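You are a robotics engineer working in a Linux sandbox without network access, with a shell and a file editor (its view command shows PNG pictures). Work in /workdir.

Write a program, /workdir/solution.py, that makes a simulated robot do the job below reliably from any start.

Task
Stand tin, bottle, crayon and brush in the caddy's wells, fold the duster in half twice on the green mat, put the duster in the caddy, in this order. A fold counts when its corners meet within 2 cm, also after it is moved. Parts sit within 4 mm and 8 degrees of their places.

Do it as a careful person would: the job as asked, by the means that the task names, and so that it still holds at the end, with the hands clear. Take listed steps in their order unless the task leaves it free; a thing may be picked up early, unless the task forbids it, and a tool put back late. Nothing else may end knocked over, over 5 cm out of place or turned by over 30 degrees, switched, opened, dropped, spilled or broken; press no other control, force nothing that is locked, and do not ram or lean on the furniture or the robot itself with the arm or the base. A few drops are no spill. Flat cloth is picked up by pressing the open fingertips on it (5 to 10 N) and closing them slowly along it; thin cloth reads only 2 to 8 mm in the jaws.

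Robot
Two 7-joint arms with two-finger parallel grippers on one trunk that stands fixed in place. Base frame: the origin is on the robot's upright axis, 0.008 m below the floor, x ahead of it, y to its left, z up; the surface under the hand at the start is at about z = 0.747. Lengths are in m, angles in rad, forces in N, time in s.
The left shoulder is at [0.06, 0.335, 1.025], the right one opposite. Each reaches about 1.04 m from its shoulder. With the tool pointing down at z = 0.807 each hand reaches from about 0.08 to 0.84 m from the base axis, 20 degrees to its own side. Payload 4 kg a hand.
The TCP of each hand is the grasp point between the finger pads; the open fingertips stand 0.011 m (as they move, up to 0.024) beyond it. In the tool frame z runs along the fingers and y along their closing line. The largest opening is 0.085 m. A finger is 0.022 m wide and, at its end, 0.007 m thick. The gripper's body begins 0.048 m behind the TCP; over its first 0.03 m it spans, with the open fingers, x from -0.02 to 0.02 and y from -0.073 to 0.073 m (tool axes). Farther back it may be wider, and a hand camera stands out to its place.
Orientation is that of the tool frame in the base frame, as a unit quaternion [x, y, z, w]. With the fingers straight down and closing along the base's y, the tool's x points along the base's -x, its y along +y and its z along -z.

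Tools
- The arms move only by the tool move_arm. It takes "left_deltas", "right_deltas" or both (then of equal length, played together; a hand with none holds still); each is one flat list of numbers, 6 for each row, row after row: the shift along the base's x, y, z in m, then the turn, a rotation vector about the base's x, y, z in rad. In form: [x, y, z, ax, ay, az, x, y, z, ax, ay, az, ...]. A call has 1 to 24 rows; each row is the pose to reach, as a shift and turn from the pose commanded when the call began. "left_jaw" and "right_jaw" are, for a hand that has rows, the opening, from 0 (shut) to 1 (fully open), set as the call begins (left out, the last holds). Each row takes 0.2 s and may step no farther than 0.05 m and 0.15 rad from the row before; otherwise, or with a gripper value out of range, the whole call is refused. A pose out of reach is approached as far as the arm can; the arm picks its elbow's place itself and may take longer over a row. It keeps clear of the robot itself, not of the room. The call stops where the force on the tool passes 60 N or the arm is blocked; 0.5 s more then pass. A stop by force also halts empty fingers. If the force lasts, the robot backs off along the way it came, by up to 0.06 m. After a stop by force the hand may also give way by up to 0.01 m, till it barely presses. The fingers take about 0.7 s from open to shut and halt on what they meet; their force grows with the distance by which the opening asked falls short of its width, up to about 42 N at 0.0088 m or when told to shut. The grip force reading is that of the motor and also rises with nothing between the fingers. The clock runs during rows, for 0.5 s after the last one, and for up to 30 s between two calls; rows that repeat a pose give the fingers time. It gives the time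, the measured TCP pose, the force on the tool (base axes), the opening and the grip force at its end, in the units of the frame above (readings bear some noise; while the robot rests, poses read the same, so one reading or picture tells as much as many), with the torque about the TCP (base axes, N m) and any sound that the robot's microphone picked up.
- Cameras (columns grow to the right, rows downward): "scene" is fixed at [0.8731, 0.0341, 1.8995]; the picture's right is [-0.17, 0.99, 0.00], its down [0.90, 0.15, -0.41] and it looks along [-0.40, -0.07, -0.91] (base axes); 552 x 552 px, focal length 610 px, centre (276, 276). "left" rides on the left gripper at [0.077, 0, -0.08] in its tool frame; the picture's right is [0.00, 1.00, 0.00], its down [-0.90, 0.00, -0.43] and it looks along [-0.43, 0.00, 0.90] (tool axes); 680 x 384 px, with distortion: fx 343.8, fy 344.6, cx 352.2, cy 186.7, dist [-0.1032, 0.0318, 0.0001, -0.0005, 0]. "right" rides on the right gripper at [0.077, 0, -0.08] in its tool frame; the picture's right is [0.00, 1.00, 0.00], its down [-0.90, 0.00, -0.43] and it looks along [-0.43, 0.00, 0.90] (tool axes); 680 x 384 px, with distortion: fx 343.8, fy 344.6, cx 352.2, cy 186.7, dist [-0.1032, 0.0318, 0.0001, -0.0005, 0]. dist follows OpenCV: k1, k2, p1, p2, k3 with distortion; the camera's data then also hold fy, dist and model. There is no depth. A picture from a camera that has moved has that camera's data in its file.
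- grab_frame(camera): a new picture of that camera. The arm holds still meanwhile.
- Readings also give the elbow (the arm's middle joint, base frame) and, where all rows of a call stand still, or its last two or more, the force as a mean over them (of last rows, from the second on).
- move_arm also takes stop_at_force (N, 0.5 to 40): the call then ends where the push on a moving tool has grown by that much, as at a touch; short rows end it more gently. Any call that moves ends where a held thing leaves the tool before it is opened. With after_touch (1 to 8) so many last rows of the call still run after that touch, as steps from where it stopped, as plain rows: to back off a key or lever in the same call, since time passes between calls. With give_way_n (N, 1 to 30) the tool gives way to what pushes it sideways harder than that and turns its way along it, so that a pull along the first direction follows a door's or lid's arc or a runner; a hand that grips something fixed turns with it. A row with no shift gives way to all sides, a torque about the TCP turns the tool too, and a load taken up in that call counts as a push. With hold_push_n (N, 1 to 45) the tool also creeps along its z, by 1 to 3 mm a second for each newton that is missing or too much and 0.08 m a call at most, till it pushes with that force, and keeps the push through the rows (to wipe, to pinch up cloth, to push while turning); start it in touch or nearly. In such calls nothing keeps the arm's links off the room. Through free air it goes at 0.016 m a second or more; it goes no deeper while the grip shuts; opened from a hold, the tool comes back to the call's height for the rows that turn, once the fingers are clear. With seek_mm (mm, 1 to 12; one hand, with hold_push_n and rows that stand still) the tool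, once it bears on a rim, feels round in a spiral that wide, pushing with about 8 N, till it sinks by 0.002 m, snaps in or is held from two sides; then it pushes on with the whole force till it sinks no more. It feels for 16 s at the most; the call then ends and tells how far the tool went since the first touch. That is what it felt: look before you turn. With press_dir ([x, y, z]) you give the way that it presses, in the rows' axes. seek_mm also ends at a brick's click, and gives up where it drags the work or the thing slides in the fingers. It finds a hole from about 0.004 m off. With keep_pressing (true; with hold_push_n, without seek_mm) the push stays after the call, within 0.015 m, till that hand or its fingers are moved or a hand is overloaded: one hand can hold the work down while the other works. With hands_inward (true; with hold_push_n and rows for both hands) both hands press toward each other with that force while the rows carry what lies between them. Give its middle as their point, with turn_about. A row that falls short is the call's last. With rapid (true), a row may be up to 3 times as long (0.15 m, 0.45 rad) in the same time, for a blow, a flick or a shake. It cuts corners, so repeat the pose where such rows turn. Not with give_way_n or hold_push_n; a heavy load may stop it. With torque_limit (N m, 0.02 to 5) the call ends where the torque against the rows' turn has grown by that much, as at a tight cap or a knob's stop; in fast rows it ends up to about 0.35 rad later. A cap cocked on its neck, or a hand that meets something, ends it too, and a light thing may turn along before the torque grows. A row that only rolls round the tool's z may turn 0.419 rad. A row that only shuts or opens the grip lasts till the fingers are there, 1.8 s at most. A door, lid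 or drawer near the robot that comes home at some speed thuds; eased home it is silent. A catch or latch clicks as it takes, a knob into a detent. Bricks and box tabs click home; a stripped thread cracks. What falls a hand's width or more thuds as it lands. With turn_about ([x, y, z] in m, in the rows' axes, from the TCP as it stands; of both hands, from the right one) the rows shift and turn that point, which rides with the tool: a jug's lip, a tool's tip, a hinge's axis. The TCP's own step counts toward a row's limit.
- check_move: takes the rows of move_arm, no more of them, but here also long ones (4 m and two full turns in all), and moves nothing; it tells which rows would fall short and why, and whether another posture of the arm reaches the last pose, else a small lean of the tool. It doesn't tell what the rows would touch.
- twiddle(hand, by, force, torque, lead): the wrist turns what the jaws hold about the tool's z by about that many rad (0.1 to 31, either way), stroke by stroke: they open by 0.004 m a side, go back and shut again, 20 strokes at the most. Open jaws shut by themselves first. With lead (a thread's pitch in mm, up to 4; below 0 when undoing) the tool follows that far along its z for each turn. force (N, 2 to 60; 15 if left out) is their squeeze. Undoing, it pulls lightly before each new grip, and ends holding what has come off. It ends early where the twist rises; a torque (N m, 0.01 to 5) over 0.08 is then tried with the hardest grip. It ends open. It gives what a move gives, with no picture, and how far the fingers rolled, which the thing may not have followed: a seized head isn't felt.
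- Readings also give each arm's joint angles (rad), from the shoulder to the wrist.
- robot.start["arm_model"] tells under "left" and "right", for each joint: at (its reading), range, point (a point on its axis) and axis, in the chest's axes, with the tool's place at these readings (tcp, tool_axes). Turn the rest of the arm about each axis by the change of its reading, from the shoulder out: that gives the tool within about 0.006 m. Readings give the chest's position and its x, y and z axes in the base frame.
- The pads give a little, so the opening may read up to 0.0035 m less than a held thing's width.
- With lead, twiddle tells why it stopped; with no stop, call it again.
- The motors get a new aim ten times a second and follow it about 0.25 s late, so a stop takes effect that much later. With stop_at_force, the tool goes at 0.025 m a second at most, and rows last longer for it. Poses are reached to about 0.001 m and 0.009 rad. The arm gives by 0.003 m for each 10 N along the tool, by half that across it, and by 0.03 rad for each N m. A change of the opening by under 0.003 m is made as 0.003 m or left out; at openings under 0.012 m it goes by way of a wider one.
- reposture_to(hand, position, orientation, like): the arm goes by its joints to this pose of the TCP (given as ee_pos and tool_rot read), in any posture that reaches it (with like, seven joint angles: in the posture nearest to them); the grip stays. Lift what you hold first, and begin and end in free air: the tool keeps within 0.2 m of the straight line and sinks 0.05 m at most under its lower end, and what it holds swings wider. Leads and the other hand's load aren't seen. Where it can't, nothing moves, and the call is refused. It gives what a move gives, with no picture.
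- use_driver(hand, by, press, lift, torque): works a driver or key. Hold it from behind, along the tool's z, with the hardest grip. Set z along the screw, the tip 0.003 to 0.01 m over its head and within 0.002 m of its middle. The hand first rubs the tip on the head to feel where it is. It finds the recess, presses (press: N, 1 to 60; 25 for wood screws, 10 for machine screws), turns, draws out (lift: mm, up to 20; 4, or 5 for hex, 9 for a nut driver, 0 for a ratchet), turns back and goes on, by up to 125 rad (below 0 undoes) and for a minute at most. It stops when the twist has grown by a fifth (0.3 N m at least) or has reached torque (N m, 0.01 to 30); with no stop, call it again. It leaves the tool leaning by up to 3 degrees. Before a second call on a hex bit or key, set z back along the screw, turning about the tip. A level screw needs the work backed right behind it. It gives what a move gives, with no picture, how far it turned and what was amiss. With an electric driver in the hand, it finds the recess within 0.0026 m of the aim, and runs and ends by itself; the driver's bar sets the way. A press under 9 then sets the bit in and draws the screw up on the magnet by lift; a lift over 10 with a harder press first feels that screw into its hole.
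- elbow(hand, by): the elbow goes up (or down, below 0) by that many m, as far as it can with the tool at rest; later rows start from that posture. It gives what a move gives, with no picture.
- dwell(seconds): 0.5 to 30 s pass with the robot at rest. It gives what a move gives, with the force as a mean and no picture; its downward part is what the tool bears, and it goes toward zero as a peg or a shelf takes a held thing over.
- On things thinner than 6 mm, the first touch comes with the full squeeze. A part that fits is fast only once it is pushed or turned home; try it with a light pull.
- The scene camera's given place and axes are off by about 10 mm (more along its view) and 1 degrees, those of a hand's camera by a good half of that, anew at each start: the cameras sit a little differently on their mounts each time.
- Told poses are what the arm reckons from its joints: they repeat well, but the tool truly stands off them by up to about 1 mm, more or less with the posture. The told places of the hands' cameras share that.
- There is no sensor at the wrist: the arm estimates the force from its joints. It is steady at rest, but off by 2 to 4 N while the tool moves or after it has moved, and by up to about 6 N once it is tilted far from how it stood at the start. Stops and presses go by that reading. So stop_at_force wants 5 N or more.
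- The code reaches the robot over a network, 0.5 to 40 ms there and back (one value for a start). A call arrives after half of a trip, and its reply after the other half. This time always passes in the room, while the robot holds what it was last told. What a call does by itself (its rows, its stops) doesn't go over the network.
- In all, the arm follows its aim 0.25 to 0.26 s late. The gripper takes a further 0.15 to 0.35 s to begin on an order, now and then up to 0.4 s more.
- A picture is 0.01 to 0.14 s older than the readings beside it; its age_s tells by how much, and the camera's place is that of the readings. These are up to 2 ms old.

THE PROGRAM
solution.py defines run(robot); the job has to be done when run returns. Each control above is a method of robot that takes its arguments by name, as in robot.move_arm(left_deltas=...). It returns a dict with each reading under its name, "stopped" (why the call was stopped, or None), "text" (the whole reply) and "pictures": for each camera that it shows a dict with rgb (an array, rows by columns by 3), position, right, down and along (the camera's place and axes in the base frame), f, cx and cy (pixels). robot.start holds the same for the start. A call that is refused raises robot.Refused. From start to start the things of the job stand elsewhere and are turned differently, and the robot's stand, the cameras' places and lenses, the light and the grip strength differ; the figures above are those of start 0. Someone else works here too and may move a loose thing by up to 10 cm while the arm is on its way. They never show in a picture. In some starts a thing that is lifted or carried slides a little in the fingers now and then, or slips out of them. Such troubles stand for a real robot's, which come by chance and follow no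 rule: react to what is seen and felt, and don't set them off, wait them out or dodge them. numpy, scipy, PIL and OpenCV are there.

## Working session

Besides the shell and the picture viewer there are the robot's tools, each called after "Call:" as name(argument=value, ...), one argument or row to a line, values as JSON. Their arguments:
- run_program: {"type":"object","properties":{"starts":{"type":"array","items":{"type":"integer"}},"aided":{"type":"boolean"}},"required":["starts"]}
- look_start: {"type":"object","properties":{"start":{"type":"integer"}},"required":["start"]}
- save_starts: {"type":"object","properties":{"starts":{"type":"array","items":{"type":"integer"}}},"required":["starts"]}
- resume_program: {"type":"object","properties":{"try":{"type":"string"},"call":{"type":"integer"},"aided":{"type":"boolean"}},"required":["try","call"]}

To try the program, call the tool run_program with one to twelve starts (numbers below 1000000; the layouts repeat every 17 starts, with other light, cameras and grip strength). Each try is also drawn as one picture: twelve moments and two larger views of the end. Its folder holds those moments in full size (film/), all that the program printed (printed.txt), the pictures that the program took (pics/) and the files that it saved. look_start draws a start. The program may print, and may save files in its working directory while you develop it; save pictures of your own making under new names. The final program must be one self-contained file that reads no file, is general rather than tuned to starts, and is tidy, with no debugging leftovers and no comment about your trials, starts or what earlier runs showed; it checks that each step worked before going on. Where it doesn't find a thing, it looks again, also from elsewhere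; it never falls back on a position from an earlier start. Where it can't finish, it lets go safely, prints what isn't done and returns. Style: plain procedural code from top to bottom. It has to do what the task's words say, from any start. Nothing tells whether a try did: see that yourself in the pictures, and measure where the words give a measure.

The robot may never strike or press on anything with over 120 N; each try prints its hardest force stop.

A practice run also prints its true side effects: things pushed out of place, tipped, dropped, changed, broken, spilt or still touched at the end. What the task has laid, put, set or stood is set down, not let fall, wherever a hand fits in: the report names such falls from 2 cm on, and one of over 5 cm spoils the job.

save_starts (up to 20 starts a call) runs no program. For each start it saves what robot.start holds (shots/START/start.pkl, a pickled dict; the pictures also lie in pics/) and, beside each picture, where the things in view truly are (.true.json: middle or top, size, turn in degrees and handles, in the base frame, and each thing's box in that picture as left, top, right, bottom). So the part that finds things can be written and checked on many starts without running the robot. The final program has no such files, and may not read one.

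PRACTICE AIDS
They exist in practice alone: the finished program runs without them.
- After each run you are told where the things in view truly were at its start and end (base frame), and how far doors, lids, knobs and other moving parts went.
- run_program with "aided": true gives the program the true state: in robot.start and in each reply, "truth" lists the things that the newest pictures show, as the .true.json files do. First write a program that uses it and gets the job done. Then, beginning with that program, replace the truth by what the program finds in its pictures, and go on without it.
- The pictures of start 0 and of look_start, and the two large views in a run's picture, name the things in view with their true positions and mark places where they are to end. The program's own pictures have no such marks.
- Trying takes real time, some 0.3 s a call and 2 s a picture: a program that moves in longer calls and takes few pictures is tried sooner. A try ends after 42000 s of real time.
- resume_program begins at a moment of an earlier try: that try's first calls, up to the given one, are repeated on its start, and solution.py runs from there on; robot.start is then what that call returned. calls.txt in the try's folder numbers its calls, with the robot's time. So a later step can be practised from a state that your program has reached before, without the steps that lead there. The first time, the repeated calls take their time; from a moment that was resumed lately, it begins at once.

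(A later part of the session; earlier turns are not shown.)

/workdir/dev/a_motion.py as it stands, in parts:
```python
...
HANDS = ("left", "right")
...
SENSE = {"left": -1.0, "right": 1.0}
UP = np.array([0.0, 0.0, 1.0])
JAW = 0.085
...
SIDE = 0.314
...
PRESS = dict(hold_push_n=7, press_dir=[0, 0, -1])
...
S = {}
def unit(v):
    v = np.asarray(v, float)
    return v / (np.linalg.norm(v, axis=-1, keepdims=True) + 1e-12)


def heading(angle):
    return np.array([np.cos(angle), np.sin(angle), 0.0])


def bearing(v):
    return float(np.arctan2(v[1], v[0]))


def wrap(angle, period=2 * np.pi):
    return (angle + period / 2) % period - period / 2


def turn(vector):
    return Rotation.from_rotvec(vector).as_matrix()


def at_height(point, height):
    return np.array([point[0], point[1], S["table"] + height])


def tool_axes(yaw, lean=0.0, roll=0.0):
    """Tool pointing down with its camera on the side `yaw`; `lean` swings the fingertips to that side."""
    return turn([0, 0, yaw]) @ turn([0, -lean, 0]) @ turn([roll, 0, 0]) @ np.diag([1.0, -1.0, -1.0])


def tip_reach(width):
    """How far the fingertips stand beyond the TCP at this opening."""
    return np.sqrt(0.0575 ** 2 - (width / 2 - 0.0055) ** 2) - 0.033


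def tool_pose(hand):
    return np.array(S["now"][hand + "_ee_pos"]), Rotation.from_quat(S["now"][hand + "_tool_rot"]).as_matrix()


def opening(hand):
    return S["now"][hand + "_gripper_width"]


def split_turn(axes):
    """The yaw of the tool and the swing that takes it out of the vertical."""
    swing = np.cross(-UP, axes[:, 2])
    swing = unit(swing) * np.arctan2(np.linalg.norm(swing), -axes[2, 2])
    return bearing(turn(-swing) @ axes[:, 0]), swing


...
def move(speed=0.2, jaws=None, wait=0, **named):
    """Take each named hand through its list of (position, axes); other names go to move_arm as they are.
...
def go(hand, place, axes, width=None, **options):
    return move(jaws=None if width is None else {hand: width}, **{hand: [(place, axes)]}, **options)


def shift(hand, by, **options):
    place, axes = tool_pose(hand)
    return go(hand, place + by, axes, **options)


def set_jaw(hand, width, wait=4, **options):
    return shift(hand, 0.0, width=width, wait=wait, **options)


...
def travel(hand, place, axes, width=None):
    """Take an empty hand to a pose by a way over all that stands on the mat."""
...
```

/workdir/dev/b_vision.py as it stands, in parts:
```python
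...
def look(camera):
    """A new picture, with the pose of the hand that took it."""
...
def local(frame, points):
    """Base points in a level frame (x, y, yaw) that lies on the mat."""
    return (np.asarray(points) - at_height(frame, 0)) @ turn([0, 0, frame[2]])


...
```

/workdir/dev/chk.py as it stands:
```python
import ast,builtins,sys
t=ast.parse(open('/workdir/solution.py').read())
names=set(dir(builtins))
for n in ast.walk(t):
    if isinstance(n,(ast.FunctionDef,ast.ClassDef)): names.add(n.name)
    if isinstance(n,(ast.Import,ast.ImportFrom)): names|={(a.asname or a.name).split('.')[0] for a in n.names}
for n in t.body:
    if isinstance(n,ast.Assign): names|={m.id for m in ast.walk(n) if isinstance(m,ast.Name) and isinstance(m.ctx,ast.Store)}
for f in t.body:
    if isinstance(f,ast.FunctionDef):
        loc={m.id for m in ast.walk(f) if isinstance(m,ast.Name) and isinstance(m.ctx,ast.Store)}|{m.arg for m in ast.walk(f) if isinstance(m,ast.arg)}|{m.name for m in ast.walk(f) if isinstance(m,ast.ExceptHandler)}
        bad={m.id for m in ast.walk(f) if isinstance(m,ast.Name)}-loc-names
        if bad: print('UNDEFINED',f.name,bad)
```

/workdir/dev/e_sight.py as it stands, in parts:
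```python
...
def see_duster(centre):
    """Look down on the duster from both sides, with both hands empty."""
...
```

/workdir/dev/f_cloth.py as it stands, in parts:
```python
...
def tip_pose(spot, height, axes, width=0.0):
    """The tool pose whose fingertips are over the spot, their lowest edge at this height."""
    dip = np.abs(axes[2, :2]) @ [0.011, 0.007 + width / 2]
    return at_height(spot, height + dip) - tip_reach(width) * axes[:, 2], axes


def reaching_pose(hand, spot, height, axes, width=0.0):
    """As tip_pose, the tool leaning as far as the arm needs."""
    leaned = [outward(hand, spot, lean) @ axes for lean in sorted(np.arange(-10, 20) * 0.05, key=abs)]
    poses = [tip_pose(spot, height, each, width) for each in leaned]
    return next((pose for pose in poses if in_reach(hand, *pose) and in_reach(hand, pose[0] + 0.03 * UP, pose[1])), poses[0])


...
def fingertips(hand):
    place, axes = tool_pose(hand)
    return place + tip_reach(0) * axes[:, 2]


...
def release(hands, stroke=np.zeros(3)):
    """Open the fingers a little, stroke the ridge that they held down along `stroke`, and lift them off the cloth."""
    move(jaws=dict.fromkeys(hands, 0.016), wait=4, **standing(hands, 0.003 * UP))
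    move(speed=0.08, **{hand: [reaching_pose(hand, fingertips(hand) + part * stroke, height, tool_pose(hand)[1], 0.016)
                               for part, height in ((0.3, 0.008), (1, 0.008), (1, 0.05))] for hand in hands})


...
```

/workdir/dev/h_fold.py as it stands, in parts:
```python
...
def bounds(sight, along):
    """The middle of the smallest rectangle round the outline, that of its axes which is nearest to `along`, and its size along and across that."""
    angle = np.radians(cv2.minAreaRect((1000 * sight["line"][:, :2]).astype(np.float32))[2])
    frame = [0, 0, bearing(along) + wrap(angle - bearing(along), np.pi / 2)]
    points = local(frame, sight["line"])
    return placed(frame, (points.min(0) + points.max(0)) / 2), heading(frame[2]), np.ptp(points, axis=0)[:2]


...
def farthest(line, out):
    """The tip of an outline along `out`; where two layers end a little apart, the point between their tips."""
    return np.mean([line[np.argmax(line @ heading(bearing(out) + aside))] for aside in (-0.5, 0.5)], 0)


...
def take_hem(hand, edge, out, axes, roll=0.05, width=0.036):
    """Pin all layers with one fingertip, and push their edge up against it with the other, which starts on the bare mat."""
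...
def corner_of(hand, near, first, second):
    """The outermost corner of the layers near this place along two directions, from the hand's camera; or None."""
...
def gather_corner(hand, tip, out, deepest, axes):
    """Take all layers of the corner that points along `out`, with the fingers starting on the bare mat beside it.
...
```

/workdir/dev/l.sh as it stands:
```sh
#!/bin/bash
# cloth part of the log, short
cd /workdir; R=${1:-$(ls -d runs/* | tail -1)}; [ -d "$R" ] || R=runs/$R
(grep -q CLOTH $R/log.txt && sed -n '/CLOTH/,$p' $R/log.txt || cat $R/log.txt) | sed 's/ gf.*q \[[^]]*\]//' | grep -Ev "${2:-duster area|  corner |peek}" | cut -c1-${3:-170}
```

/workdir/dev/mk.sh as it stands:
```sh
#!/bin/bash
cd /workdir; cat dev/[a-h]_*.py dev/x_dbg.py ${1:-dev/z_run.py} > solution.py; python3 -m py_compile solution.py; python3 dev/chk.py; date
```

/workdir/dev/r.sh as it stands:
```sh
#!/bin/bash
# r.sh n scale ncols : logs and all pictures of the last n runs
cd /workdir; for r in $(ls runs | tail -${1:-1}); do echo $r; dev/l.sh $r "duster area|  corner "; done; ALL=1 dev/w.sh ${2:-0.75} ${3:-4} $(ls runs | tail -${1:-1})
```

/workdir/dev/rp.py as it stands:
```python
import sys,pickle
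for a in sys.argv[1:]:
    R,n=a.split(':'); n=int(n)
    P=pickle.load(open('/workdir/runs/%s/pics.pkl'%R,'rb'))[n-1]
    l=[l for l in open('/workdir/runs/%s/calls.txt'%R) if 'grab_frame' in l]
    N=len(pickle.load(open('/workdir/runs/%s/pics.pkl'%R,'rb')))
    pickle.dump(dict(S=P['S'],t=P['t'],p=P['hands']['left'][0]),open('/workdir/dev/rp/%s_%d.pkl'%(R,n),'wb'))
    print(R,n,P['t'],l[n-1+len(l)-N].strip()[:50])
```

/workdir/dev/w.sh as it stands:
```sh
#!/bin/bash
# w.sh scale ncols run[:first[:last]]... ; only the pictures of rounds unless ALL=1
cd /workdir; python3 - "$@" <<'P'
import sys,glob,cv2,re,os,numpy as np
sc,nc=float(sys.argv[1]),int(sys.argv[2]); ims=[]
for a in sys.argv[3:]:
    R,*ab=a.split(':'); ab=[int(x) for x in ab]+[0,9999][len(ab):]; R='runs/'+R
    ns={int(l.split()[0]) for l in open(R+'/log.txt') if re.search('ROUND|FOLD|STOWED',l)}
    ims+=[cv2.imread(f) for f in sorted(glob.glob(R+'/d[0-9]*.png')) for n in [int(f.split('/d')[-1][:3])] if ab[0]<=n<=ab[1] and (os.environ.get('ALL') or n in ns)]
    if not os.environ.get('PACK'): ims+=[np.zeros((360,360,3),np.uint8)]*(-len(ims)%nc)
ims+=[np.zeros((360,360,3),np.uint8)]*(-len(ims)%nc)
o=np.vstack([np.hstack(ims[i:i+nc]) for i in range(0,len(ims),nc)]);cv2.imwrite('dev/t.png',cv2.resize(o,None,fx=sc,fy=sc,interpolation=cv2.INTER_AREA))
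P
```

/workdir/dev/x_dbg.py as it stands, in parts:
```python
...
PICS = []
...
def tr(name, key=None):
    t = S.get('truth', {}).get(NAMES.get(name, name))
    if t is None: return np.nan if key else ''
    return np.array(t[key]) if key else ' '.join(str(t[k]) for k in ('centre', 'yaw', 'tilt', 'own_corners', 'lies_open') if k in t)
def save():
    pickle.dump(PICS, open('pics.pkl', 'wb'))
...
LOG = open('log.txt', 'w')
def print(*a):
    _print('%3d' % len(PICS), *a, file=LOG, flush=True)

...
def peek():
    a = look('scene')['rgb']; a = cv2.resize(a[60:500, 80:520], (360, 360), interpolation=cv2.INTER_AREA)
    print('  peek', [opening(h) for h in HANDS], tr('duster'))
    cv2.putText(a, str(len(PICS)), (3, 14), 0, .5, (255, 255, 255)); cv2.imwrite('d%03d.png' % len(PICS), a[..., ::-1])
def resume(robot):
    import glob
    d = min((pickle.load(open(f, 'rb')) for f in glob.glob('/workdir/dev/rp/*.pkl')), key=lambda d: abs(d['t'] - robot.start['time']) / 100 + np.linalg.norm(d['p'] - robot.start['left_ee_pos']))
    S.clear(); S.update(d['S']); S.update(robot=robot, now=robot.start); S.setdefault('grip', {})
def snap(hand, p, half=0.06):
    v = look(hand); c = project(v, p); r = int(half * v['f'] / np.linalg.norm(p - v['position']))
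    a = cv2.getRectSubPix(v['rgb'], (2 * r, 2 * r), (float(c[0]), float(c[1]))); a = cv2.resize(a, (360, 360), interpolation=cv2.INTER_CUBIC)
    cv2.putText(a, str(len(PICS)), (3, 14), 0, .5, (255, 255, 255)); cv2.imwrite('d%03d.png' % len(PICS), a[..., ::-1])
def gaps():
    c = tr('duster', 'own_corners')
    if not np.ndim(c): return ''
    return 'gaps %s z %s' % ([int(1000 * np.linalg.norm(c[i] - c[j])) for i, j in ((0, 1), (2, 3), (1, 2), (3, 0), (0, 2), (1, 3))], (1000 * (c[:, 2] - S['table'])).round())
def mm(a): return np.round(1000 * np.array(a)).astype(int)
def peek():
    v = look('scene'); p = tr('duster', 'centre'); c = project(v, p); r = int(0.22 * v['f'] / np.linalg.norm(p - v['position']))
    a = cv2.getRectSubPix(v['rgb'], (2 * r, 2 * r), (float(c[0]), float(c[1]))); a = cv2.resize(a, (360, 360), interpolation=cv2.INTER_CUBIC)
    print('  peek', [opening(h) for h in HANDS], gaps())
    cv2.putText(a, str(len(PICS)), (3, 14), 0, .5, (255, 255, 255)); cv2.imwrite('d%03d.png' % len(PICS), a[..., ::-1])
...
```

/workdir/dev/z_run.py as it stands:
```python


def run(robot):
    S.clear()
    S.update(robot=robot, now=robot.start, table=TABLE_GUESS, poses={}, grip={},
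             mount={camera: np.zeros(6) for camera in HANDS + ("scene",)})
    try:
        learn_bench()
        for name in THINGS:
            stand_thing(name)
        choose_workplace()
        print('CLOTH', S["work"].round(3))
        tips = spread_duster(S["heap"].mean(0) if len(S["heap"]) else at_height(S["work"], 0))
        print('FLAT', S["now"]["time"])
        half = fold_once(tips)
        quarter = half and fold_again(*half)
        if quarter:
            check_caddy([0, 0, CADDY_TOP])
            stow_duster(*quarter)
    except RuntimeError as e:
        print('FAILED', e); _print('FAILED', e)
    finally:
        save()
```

Call:
resume_program(
  try="031_start2",
  call=194,
  aided=true,
)

```text
start 2: the program ran to its end; ended at 443 s after 47 calls; force stops 0; side effects: care cloth is still touched; picture: runs/054_start2/film.png
truly, at the start (base frame, m): caddy middle [0.625, -0.274, 0.75], turned -80.0 degrees; wax tin middle [0.49, -0.112, 0.752], turned 163.0 degrees; oil bottle middle [0.617, -0.022, 0.777], turned 168.0 degrees; filler crayon middle [0.589, -0.128, 0.77], turned 173.0 degrees; buffing brush middle [0.561, 0.058, 0.754], turned 101.0 degrees; duster middle [0.52, 0.252, 0.756], its own corners [[0.632, 0.278, 0.738], [0.528, 0.262, 0.738], [0.391, 0.161, 0.738], [0.537, 0.309, 0.74]], 26% lying open; green mat top [0.706, 0.01, 0.737], turned 99.0 degrees; caddy top [0.592, -0.279, 0.742], turned 100.0 degrees; drawer pull middle [0.526, -0.569, 0.758], turned -81.0 degrees; short divider middle [0.719, -0.509, 0.753], turned -81.0 degrees
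truly, at the end (base frame, m): caddy middle [0.625, -0.274, 0.75], turned -80.0 degrees; wax tin middle [0.725, -0.176, 0.764], turned 146.0 degrees; oil bottle middle [0.735, -0.236, 0.789], turned -166.0 degrees; filler crayon middle [0.744, -0.289, 0.782], turned 51.0 degrees; buffing brush middle [0.753, -0.344, 0.766], turned 10.0 degrees; duster middle [0.607, 0.104, 0.748], its own corners [[0.631, -0.011, 0.739], [0.632, -0.01, 0.738], [0.542, 0.157, 0.744], [0.579, 0.055, 0.795]], 26% lying open; green mat top [0.706, 0.01, 0.737], turned 99.0 degrees; caddy top [0.593, -0.28, 0.742], turned 100.0 degrees; scrap tray middle [0.419, 0.462, 0.748], turned -81.0 degrees
```

```bash
cd /workdir && dev/r.sh 1 0.9 5
```

```text
054_start2
  2 ROUND 0 364.4 area 0.98 1111 h [ 0  6  4 -1] depth [2 4 2 5] [312 315 314 311] [445 441]
  2    pinched {'left': ([0.55, 0.153], 0.0021), 'right': ([0.585, -0.088], 0.0021)}
  4 FOLD1 [0.156 0.317] area 0.493 gaps [2, 4, 315, 315, 317, 313] z [2. 1. 1. 1.]
  5    hem left 0.0027
  6    hem right 0.0027
  7    taken [[-2, -4, 2], [-3, -2, 1], [-280, 22, 1], [-278, 17, 2]] [0.0027, 0.0024]
  8    carried [[-2, -4, 2], [-3, -3, 1], [-306, 37, 8], [-252, 28, 42]] [0.0027, 0.0024]
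  9   peek [0.0027, 0.0024] gaps [2, 142, 244, 180, 245, 180] z [ 2.  1.  4. 96.]
  9    carried [[-3, -4, 2], [-3, -2, 1], [-219, 113, 4], [-154, 25, 96]] [0.0027, 0.0024]
  9   !short [0.681 0.114 0.769] 443.4 left [0.6574, 0.1293, 0.8073] F [-0.5, -1.3, 1.7] w 0.0027 ['right hand out of reach, approached as far as the arm can: row 7 (row 
  9   !short [0.628 0.009 0.77 ] 443.4 right [0.5945, 0.0328, 0.8146] F [-0.6, -0.1, -0.3] w 0.0024 ['right hand out of reach, approached as far as the arm can: row 7 (ro
```

View /workdir/dev/t.png

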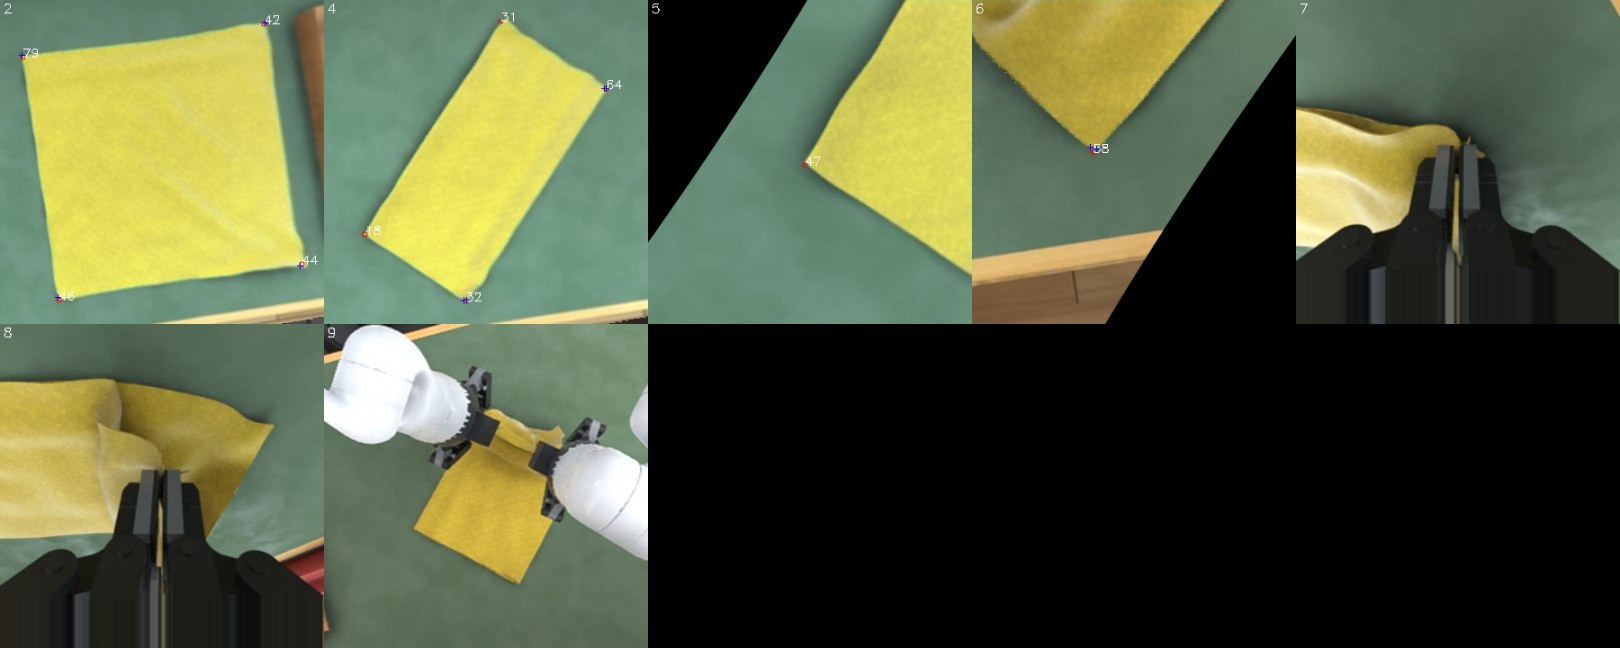

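```bash
cd /workdir && grep -o "row 7 (row.*" runs/054_start2/log.txt | head -1; python3 dev/rp.py 054_start2:4; cat > dev/y7.py <<'P'


def trial(k, tip, out, side, roll, force, width, still, inset):
    hand = 'left'
    edge = tip - inset * side
    spot = edge - (width / 2 - 0.004) * out
    axes = turn(roll * np.cross(UP, out)) @ tool_axes(bearing(-side))
    eye = tool_axes(bearing(-side), 1.25)
    place = at_height(spot, 0.01) - eye @ (np.array([0.077, 0, -0.08]) + 0.2 * unit([-0.2, 0, 0.98]))
    travel(hand, *tip_pose(spot, 0.11, axes), width)
    travel('right', place, eye, JAW)
    for height, speed in ((0.03, 0.15), (0.0035, 0.05)):
        go(hand, *tip_pose(spot, height, axes, width), width, speed=speed, wait=2)
    def rd(): return (round(S['now'][hand + '_ft_force'][2]), round(1000 * float(tool_pose(hand)[0][2] - tip_reach(opening(hand)) - S['table']), 1), round(float(np.array(S['now'][hand + '_wrist_torque']) @ np.cross(UP, out)), 2), round(float(-tool_pose(hand)[1][:, 2] @ out), 3))
    place = tool_pose(hand)[0]; log = [rd()]
    steps = list(np.arange(width, 0.012, -0.005)) + [0.0]
    for step in steps:
        go(hand, np.r_[place[:2], tool_pose(hand)[0][2]] - still * (width - step) / 2 * out, axes, step, wait=5 if step in (width, 0.0) else 1, **dict(PRESS, hold_push_n=force))
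        log.append(rd())
        if step in (steps[2], steps[-2]): snap('right', at_height(spot, 0.01), 0.045)
    shift(hand, 0.04 * UP - 0.02 * out, speed=0.08, wait=1)
    snap('right', at_height(spot - 0.02 * out, 0.03), 0.06)
    c = local([*tip[:2], bearing(out)], tr('duster', 'own_corners')); c = c[np.linalg.norm(c, axis=1) < 0.15]
    print(roll, force, width, still, inset, '->', opening(hand), mm(c).tolist(), *log[:2], log[3], log[-1])
    shift(hand, -0.033 * UP + 0.03 * out, speed=0.08); release([hand], 0.04 * out)
def run(robot):
    resume(robot)
    try:
        centre = at_height(S["work"], 0)
        sight = see_duster(centre)
        middle, crease, size = bounds(sight, heading(bearing(centre + [0.2, 0, 0]) + 0.8))
        way = np.cross(crease, UP)
        for k, a in enumerate(TRIALS):
            out = way * (1 if k < 3 else -1)
            look('scene'); c = tr('duster', 'own_corners'); c = c[(c - middle) @ out > 0]; print('   ', gaps())
            trial(k, at_height((c @ out).max() * out + (c @ crease).min() * crease, 0), out, -crease, *a)
    except Exception as e:
        import traceback; traceback.print_exc(file=LOG)
    finally:
        save()
def sketch(*a): pass
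TRIALS = [(0.05, 12, 0.036, 1, 0.019), (0.03, 12, 0.036, 1, 0.019), (0.03, 12, 0.05, 1, 0.019), (0.04, 12, 0.036, 0, 0.03), (0.04, 20, 0.044, 1, 0.03), (0.015, 12, 0.05, 1, 0.019)]
P
dev/mk.sh dev/y7.py
```

```text
row 7 (row 7: joint 7 at its end (1 is at the shoulder); short by 0.012 m and 0.017 rad)']
054_start2 4 399.7 212 399.8 s grab_frame
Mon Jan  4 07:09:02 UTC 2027
```

Call:
resume_program(
  try="054_start2",
  call=212,
  aided=true,
)

```text
start 2: the program ran to its end; ended at 561 s after 136 calls; force stops 3, the hardest at 92 N; side effects: none; picture: runs/055_start2/film.png
truly, at the start (base frame, m): caddy middle [0.625, -0.274, 0.75], turned -80.0 degrees; wax tin middle [0.49, -0.112, 0.752], turned 163.0 degrees; oil bottle middle [0.617, -0.022, 0.777], turned 168.0 degrees; filler crayon middle [0.589, -0.128, 0.77], turned 173.0 degrees; buffing brush middle [0.561, 0.058, 0.754], turned 101.0 degrees; duster middle [0.52, 0.252, 0.756], its own corners [[0.632, 0.278, 0.738], [0.528, 0.262, 0.738], [0.391, 0.161, 0.738], [0.537, 0.309, 0.74]], 26% lying open; green mat top [0.706, 0.01, 0.737], turned 99.0 degrees; caddy top [0.592, -0.279, 0.742], turned 100.0 degrees; drawer pull middle [0.526, -0.569, 0.758], turned -81.0 degrees; short divider middle [0.719, -0.509, 0.753], turned -81.0 degrees
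truly, at the end (base frame, m): caddy middle [0.607, -0.268, 0.75], turned -80.0 degrees; wax tin middle [0.706, -0.171, 0.764], turned 145.0 degrees; oil bottle middle [0.716, -0.232, 0.789], turned -161.0 degrees; filler crayon middle [0.726, -0.281, 0.782], turned 57.0 degrees; buffing brush middle [0.737, -0.334, 0.766], turned 10.0 degrees; duster middle [0.461, 0.147, 0.741], its own corners [[0.547, 0.006, 0.751], [0.548, 0.019, 0.749], [0.36, 0.124, 0.738], [0.342, 0.15, 0.738]], 45% lying open; green mat top [0.706, 0.01, 0.737], turned 99.0 degrees; caddy top [0.575, -0.274, 0.742], turned 100.0 degrees; scrap tray middle [0.419, 0.462, 0.748], turned -81.0 degrees; cherry insert middle [0.326, 0.592, 0.774], turned -81.0 degrees
```

```bash
cd /workdir && cat runs/055*/log.txt | cut -c1-220; ALL=1 dev/w.sh 0.85 6 055_start2
```

```text
  3     gaps [2, 4, 315, 315, 317, 313] z [2. 1. 1. 1.]
  3   !stop 412.0 right [0.5735, -0.0906, 0.7803] F [-1.5, -2.5, -0.3] w 0.0849 gf 0.1 q [-0.7, 1.5, -1.1, 2.1, 0.2, -0.5, 1.5] ['stops so far: 1, the hardest at 92 N', 'stopped in row 5 (right hand): the force on the to
  6 0.05 12 0.036 1 0.019 -> 0.0033 [[-54, 1, 36], [-54, 6, 32]] (-1, 5.0, 0.28, 0.051) (12, 0.3, 0.01, 0.049) (11, 0.6, 0.21, 0.047) (10, 0.9, 0.37, 0.054)
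  7     gaps [10, 4, 305, 305, 307, 303] z [4. 3. 1. 1.]
  7   !reposture 435.1 right [0.5669, -0.0937, 0.912] F [-0.8, -1.9, -0.8] w 0.0849 gf 0.1 q [-0.8, 1.4, -1.3, 2.2, 0.1, -0.3, 1.4] ['stops so far: 1, the hardest at 92 N']
  7   !stop 436.9 right [0.5709, -0.0951, 0.7772] F [0.6, -1.4, -0.5] w 0.0849 gf 0.0 q [-0.7, 1.6, -1.1, 2.1, 0.2, -0.4, 1.5] ['stops so far: 2, the hardest at 92 N', 'stopped in row 6 (right hand): the force on the too
  9   !short [0.602 0.028 0.802] 450.1 left [0.5987, 0.0298, 0.7938] F [0.1, -0.9, 2.0] w 0.0069 gf 3.3 q [0.1, 1.2, -1.0, 1.0, 0.9, 1.4, -2.0] ['stops so far: 2, the hardest at 92 N']
 10 0.03 12 0.036 1 0.019 -> 0.0069 [[-48, 1, 48], [-56, 5, 33]] (1, 4.4, 0.04, 0.031) (12, 0.6, 0.28, 0.033) (13, 0.6, 0.22, 0.029) (12, 1.1, 0.15, 0.036)
 11     gaps [11, 22, 305, 293, 314, 285] z [2. 6. 2. 1.]
 11   !reposture 460.1 right [0.5698, -0.0989, 0.9125] F [-1.7, -0.7, -1.1] w 0.0849 gf 0.1 q [-0.8, 1.4, -1.3, 2.2, 0.1, -0.3, 1.4] ['stops so far: 2, the hardest at 92 N']
 11   !stop 461.9 right [0.571, -0.0988, 0.7771] F [-0.7, -0.9, 0.1] w 0.0849 gf 0.1 q [-0.7, 1.6, -1.1, 2.1, 0.2, -0.4, 1.5] ['stops so far: 3, the hardest at 92 N', 'stopped in row 6 (right hand): the force on the tool
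 13   !short [0.6   0.027 0.802] 479.6 left [0.5967, 0.0292, 0.7934] F [-1.1, -0.5, 0.8] w 0.0033 gf 20.8 q [0.1, 1.2, -1.0, 1.1, 0.9, 1.3, -2.0] ['stops so far: 3, the hardest at 92 N']
 14 0.03 12 0.05 1 0.019 -> 0.0033 [[-68, 5, 41], [-68, 7, 53]] (2, 4.1, 0.16, 0.031) (12, 0.6, 0.27, 0.028) (13, 0.4, 0.2, 0.03) (12, 1.2, -0.04, 0.023)
 15     gaps [12, 23, 309, 293, 314, 288] z [ 2. 12.  2.  1.]
 18 0.04 12 0.036 0 0.03 -> 0.0015 [[4, -10, 5], [-31, 1, 53]] (4, 4.1, -0.32, 0.038) (14, 0.9, -0.44, 0.044) (13, 0.7, -0.1, 0.047) (11, 1.3, -0.08, 0.04)
 19     gaps [11, 7, 303, 311, 311, 303] z [ 6. 10.  5.  5.]
 19   !short [0.349 0.055 0.872] 512.9 right [0.3477, 0.0574, 0.789] F [0.1, -2.2, -0.6] w 0.0849 gf 0.1 q [-0.2, 2.1, -1.2, 2.5, 0.3, -1.5, 1.9] ['right hand out of reach, approached as far as the arm can: row 2 (row 2:
 22 0.04 20 0.044 1 0.03 -> 0.0099 [[-48, -9, 30], [-48, -5, 44]] (2, 4.8, -0.28, 0.041) (20, 0.7, -0.7, 0.038) (20, 0.4, -0.22, 0.048) (19, 1.4, 0.21, 0.024)
 23     gaps [13, 59, 296, 295, 303, 289] z [15. 12.  4. 62.]
 23   !stop 539.0 right [0.3445, 0.059, 0.7909] F [-1.6, -1.9, -2.0] w 0.0849 gf 0.1 q [-0.1, 2.1, -1.1, 2.5, 0.4, -1.5, 1.8] ['right hand out of reach, approached as far as the arm can: row 2 (row 2: joint 2, 4 at its e
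 26 0.015 12 0.05 1 0.019 -> 0.0027 [[-65, 25, 6], [-49, 20, 21]] (3, 3.8, -0.15, 0.013) (11, 1.8, -0.3, 0.012) (14, 1.7, -0.52, 0.012) (13, 1.7, -0.34, 0.027)
```

View /workdir/dev/t.png

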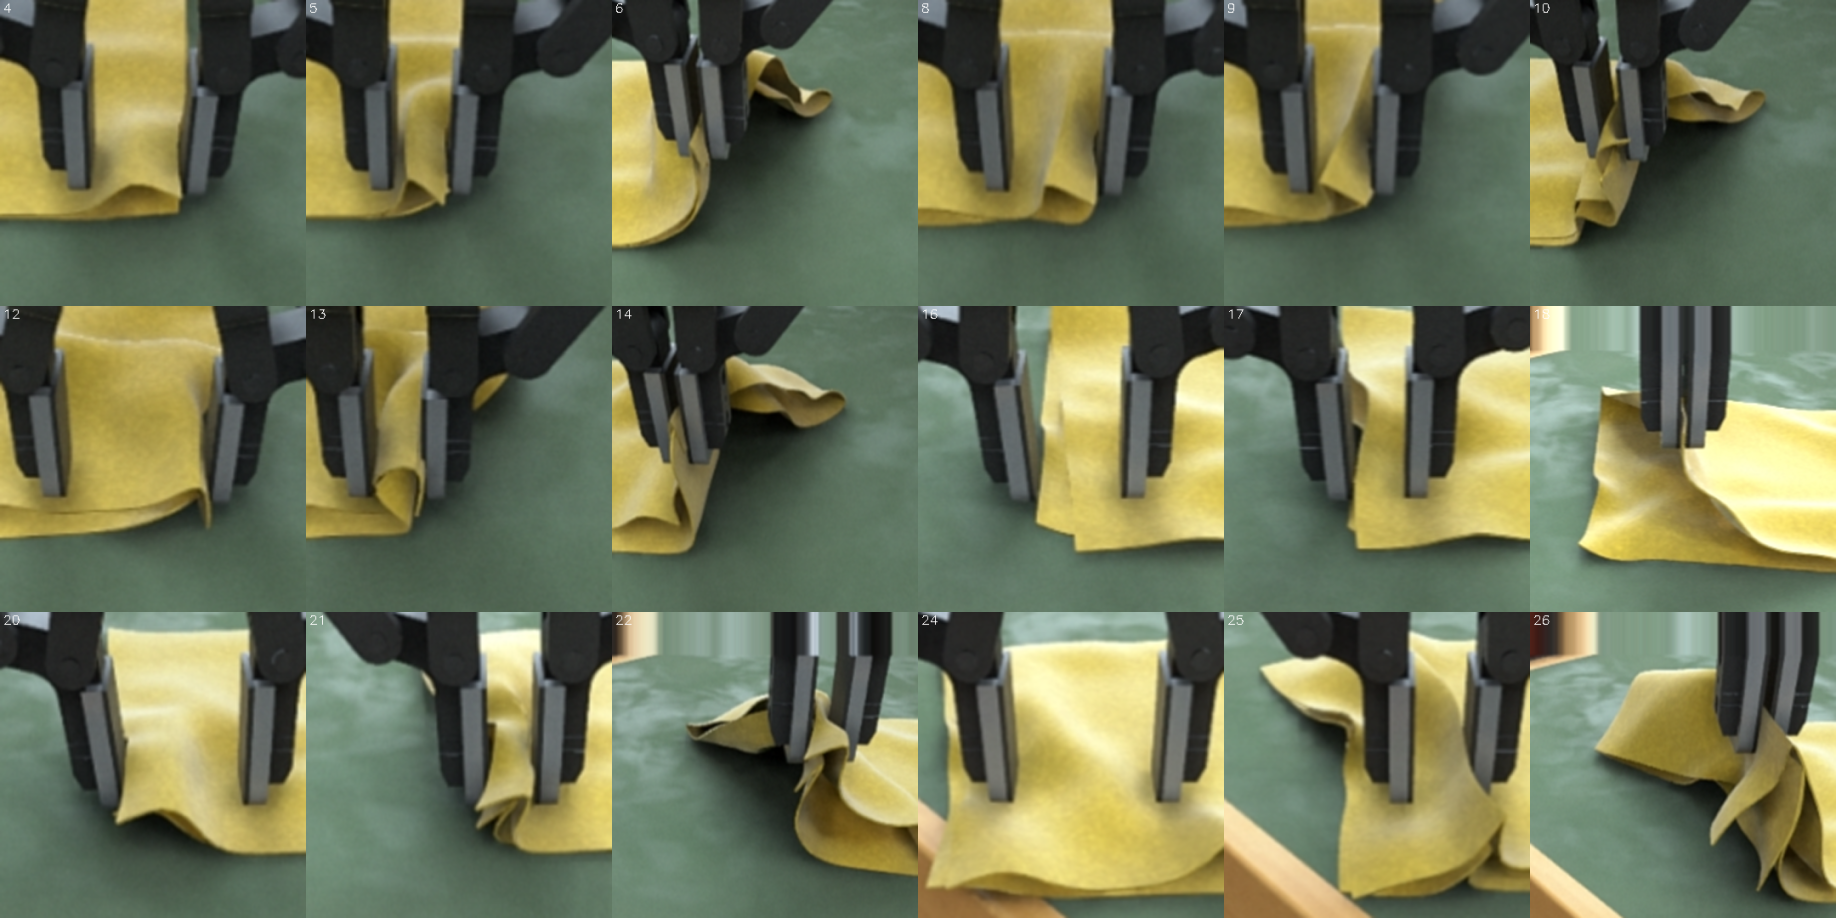

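```bash
cd /workdir && cat >> dev/x_dbg.py <<'P'
def turn_number():
    import os
    k = len(os.listdir('/workdir/dev/count')); open('/workdir/dev/count/%d' % k, 'w'); return k
P
cat > dev/y8.py <<'P'


def flip(sight, crease, kind, psi, roll, back, aside):
    way, legs = np.cross(crease, UP), {}
    for hand in HANDS:
        side = -SENSE[hand] * crease
        outs = [unit(end * way + side) for end in (-1, 1)]
        near, far = [farthest(sight["line"], out) for out in outs]
        if hand == 'left' or kind == 'edge':
            axes, inset = (tool_axes(bearing(side), -0.15), 0.025) if hand == "left" else (tool_axes(bearing(-side), 0.45), 0.015)
            travel(hand, *reaching_pose(hand, near - 0.03 * side * (hand == 'left'), 0.11, axes), JAW)
            near = corner_of(hand, near, -way, side)
            take_hem(hand, near - inset * side, -way, axes, *((0.05, 0.036) if hand == 'left' else (0.03, 0.046)))
            legs[hand] = (fingertips(hand), far - inset * side - (0.03 if hand == 'left' else back) * way, split_turn(axes), split_turn(turn(roll * np.cross(UP, way)) @ axes))
        else:
            axes = tool_axes(bearing(-outs[0]), 0.35)
            gather_corner(hand, near, outs[0], 0.02, axes)
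            legs[hand] = (fingertips(hand), far - back * way - aside * side, split_turn(axes), (bearing(-outs[0]) + psi, np.cross(UP, roll * way + 0.45 * side)))
    target = [*far[:2], bearing(way)]
    def oc(tag, hand='scene'):
        peek() if hand == 'scene' else snap(hand, fingertips(hand), 0.07)
        print('  ', tag, mm(local(target, tr('duster', 'own_corners'))).tolist(), [opening(h) for h in HANDS])
    for marks in (((0.15, 0.045), (0.35, 0.085), (0.55, 0.095)), ((0.75, 0.075), (0.92, 0.035), (1.0, 0.007))):
        move(speed=0.08, wait=1, **{hand: [
                reaching_pose(hand, start + part * (end - start), height,
                              turn(first[1] + part * (last[1] - first[1])) @ tool_axes(first[0] + part * wrap(last[0] - first[0])))
                for part, height in marks] for hand, (start, end, first, last) in legs.items()})
        oc('carried', 'right' if marks[-1][0] == 1 else 'scene')
    set_jaw('right', 0.04); oc('open', 'right')
    shift('right', -0.07 * tool_pose('right')[1][:, 2], speed=0.06)
    oc('away', 'right')
    release(['left'], 0.045 * way)
    sight = see_duster(sight["line"].mean(0) + SIDE / 4 * way)
    middle, along, size = bounds(sight, way)
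    print('FOLD2', size.round(3), 'area %.3f' % (sight["area"] / SIDE ** 2), gaps())
def run(robot):
    resume(robot)
    try:
        centre = at_height(S["work"], 0) + [0, 0.09, 0]
        global sketch
        old, sketch = sketch, lambda s, c, h: h > 0.3 and len(PICS) > 3 and old(s, c, h)
        sight = see_duster(centre)
        middle, crease, size = bounds(sight, heading(bearing(centre + [0.2, 0, 0]) + 0.8))
        v = [('gather', 1.57, 0.6, 0.018, 0.014), ('gather', 0.8, 0.6, 0.024, 0.018), ('edge', 0, 0.7, 0.038, 0)][turn_number()]
        print(v); flip(sight, crease, *v)
    except Exception as e:
        import traceback; traceback.print_exc(file=LOG)
    finally:
        save()
P
sed -i 's/^cd \/workdir; cat/cd \/workdir; rm -rf dev\/count; mkdir dev\/count; cat/' dev/mk.sh; dev/mk.sh dev/y8.py
```

```text
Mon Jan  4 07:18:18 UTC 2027
```

Call:
resume_program(
  try="054_start2",
  call=212,
  aided=true,
)

```text
start 2: the program ran to its end; ended at 462 s after 44 calls; force stops 0; side effects: none; picture: runs/056_start2/film.png
truly, at the start (base frame, m): caddy middle [0.625, -0.274, 0.75], turned -80.0 degrees; wax tin middle [0.49, -0.112, 0.752], turned 163.0 degrees; oil bottle middle [0.617, -0.022, 0.777], turned 168.0 degrees; filler crayon middle [0.589, -0.128, 0.77], turned 173.0 degrees; buffing brush middle [0.561, 0.058, 0.754], turned 101.0 degrees; duster middle [0.52, 0.252, 0.756], its own corners [[0.632, 0.278, 0.738], [0.528, 0.262, 0.738], [0.391, 0.161, 0.738], [0.537, 0.309, 0.74]], 26% lying open; green mat top [0.706, 0.01, 0.737], turned 99.0 degrees; caddy top [0.592, -0.279, 0.742], turned 100.0 degrees; drawer pull middle [0.526, -0.569, 0.758], turned -81.0 degrees; short divider middle [0.719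, -0.509, 0.753], turned -81.0 degrees
truly, at the end (base frame, m): caddy middle [0.625, -0.274, 0.75], turned -80.0 degrees; wax tin middle [0.725, -0.176, 0.764], turned 146.0 degrees; oil bottle middle [0.735, -0.236, 0.789], turned -166.0 degrees; filler crayon middle [0.744, -0.289, 0.782], turned 51.0 degrees; buffing brush middle [0.753, -0.344, 0.766], turned 10.0 degrees; duster middle [0.659, 0.08, 0.742], its own corners [[0.642, -0.019, 0.739], [0.644, -0.018, 0.738], [0.623, 0.037, 0.746], [0.628, 0.024, 0.757]], 22% lying open; green mat top [0.706, 0.01, 0.737], turned 99.0 degrees; caddy top [0.593, -0.28, 0.742], turned 100.0 degrees; scrap tray middle [0.419, 0.462, 0.748], turned -81.0 degrees
```

Call:
resume_program(
  try="054_start2",
  call=212,
  aided=true,
)

```text
start 2: the program ran to its end; ended at 458 s after 43 calls; force stops 0; side effects: none; picture: runs/057_start2/film.png
truly, at the start (base frame, m): caddy middle [0.625, -0.274, 0.75], turned -80.0 degrees; wax tin middle [0.49, -0.112, 0.752], turned 163.0 degrees; oil bottle middle [0.617, -0.022, 0.777], turned 168.0 degrees; filler crayon middle [0.589, -0.128, 0.77], turned 173.0 degrees; buffing brush middle [0.561, 0.058, 0.754], turned 101.0 degrees; duster middle [0.52, 0.252, 0.756], its own corners [[0.632, 0.278, 0.738], [0.528, 0.262, 0.738], [0.391, 0.161, 0.738], [0.537, 0.309, 0.74]], 26% lying open; green mat top [0.706, 0.01, 0.737], turned 99.0 degrees; caddy top [0.592, -0.279, 0.742], turned 100.0 degrees; drawer pull middle [0.526, -0.569, 0.758], turned -81.0 degrees; short divider middle [0.719, -0.509, 0.753], turned -81.0 degrees
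truly, at the end (base frame, m): caddy middle [0.625, -0.274, 0.75], turned -80.0 degrees; wax tin middle [0.725, -0.176, 0.764], turned 146.0 degrees; oil bottle middle [0.735, -0.236, 0.789], turned -166.0 degrees; filler crayon middle [0.744, -0.289, 0.782], turned 51.0 degrees; buffing brush middle [0.753, -0.344, 0.766], turned 10.0 degrees; duster middle [0.62, 0.084, 0.741], its own corners [[0.647, -0.011, 0.739], [0.647, -0.01, 0.738], [0.648, -0.006, 0.766], [0.673, -0.019, 0.744]], 28% lying open; green mat top [0.706, 0.01, 0.737], turned 99.0 degrees; caddy top [0.593, -0.28, 0.742], turned 100.0 degrees; scrap tray middle [0.419, 0.462, 0.748], turned -81.0 degrees
```

Call:
resume_program(
  try="054_start2",
  call=212,
  aided=true,
)

```text
start 2: the program ran to its end; ended at 457 s after 41 calls; force stops 0; side effects: none; picture: runs/058_start2/film.png
truly, at the start (base frame, m): caddy middle [0.625, -0.274, 0.75], turned -80.0 degrees; wax tin middle [0.49, -0.112, 0.752], turned 163.0 degrees; oil bottle middle [0.617, -0.022, 0.777], turned 168.0 degrees; filler crayon middle [0.589, -0.128, 0.77], turned 173.0 degrees; buffing brush middle [0.561, 0.058, 0.754], turned 101.0 degrees; duster middle [0.52, 0.252, 0.756], its own corners [[0.632, 0.278, 0.738], [0.528, 0.262, 0.738], [0.391, 0.161, 0.738], [0.537, 0.309, 0.74]], 26% lying open; green mat top [0.706, 0.01, 0.737], turned 99.0 degrees; caddy top [0.592, -0.279, 0.742], turned 100.0 degrees; drawer pull middle [0.526, -0.569, 0.758], turned -81.0 degrees; short divider middle [0.719, -0.509, 0.753], turned -81.0 degrees
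truly, at the end (base frame, m): caddy middle [0.625, -0.274, 0.75], turned -80.0 degrees; wax tin middle [0.725, -0.176, 0.764], turned 146.0 degrees; oil bottle middle [0.735, -0.236, 0.789], turned -166.0 degrees; filler crayon middle [0.744, -0.289, 0.782], turned 51.0 degrees; buffing brush middle [0.753, -0.344, 0.766], turned 10.0 degrees; duster middle [0.615, 0.091, 0.741], its own corners [[0.65, -0.014, 0.739], [0.648, -0.01, 0.738], [0.57, 0.091, 0.741], [0.638, 0.0, 0.76]], 26% lying open; green mat top [0.706, 0.01, 0.737], turned 99.0 degrees; caddy top [0.593, -0.28, 0.742], turned 100.0 degrees; scrap tray middle [0.419, 0.462, 0.748], turned -81.0 degrees
```

```bash
cd /workdir && sed -i 's/duster area|  corner "/duster area|  corner |peek|left the tool"/' dev/r.sh && dev/r.sh 3 0.85 5
```

```text
056_start2
  2 ('gather', 1.57, 0.6, 0.018, 0.014)
  3    hem left 0.0021
  4    gather 0.02 0.068
  4    pinched {'right': ([0.403, 0.178], 0.0027)}
  5    carried [[-13, -6, 2], [-8, -3, 1], [-142, 11, 93], [-141, 5, 97]] [0.0021, 0.0027]
  6    carried [[-6, -5, 1], [-5, -4, 1], [-12, 11, 8], [-10, 8, 6]] [0.0021, 0.0027]
  7    open [[-3, -1, 1], [-3, 0, 1], [-57, 26, 9], [-41, 14, 18]] [0.0021, 0.0399]
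  8    away [[-3, -1, 1], [-3, 0, 1], [-57, 26, 9], [-41, 14, 18]] [0.0021, 0.0399]
 10 FOLD2 [0.129 0.162] area 0.204 gaps [2, 17, 59, 48, 59, 48] z [ 2.  1.  9. 20.]
057_start2
  2 ('gather', 0.8, 0.6, 0.024, 0.018)
  3    hem left 0.0063
  4    gather 0.02 0.068
  4    pinched {'right': ([0.397, 0.172], 0.0024)}
  5    carried [[-12, -3, 2], [-12, -2, 1], [-153, 3, 89], [-156, 2, 93]] [0.0051, 0.0024]
  6    carried [[0, 2, 2], [-1, 3, 1], [-30, 4, 2], [-31, -2, 6]] [0.0051, 0.0021]
  7    open [[10, 5, 1], [9, 6, 0], [-41, 3, 4], [-36, 2, 13]] [0.0051, 0.0405]
  8    away [[10, 5, 2], [9, 7, 1], [-40, 4, 5], [-38, 3, 16]] [0.0051, 0.0399]
 10 FOLD2 [0.166 0.16 ] area 0.256 gaps [1, 35, 28, 27, 27, 28] z [ 2.  1. 29.  7.]
058_start2
  2 ('edge', 0, 0.7, 0.038, 0)
  3    hem left 0.0063
  4    hem right 0.0021
  5    carried [[-10, -2, 2], [-8, 1, 1], [-197, 94, 1], [-144, 7, 99]] [0.0051, 0.0021]
  6    carried [[-3, -1, 2], [-3, 1, 1], [-118, 51, 7], [-39, 6, 13]] [0.0036, 0.0021]
  7    open [[4, 0, 2], [4, 3, 1], [-118, 49, 5], [-35, 7, 23]] [0.0036, 0.0405]
  8    away [[13, 5, 2], [10, 6, 1], [-117, 47, 4], [-21, 5, 17]] [0.0036, 0.0399]
 10 FOLD2 [0.154 0.161] area 0.243 gaps [4, 115, 127, 27, 132, 26] z [ 2.  1.  4. 23.]
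```

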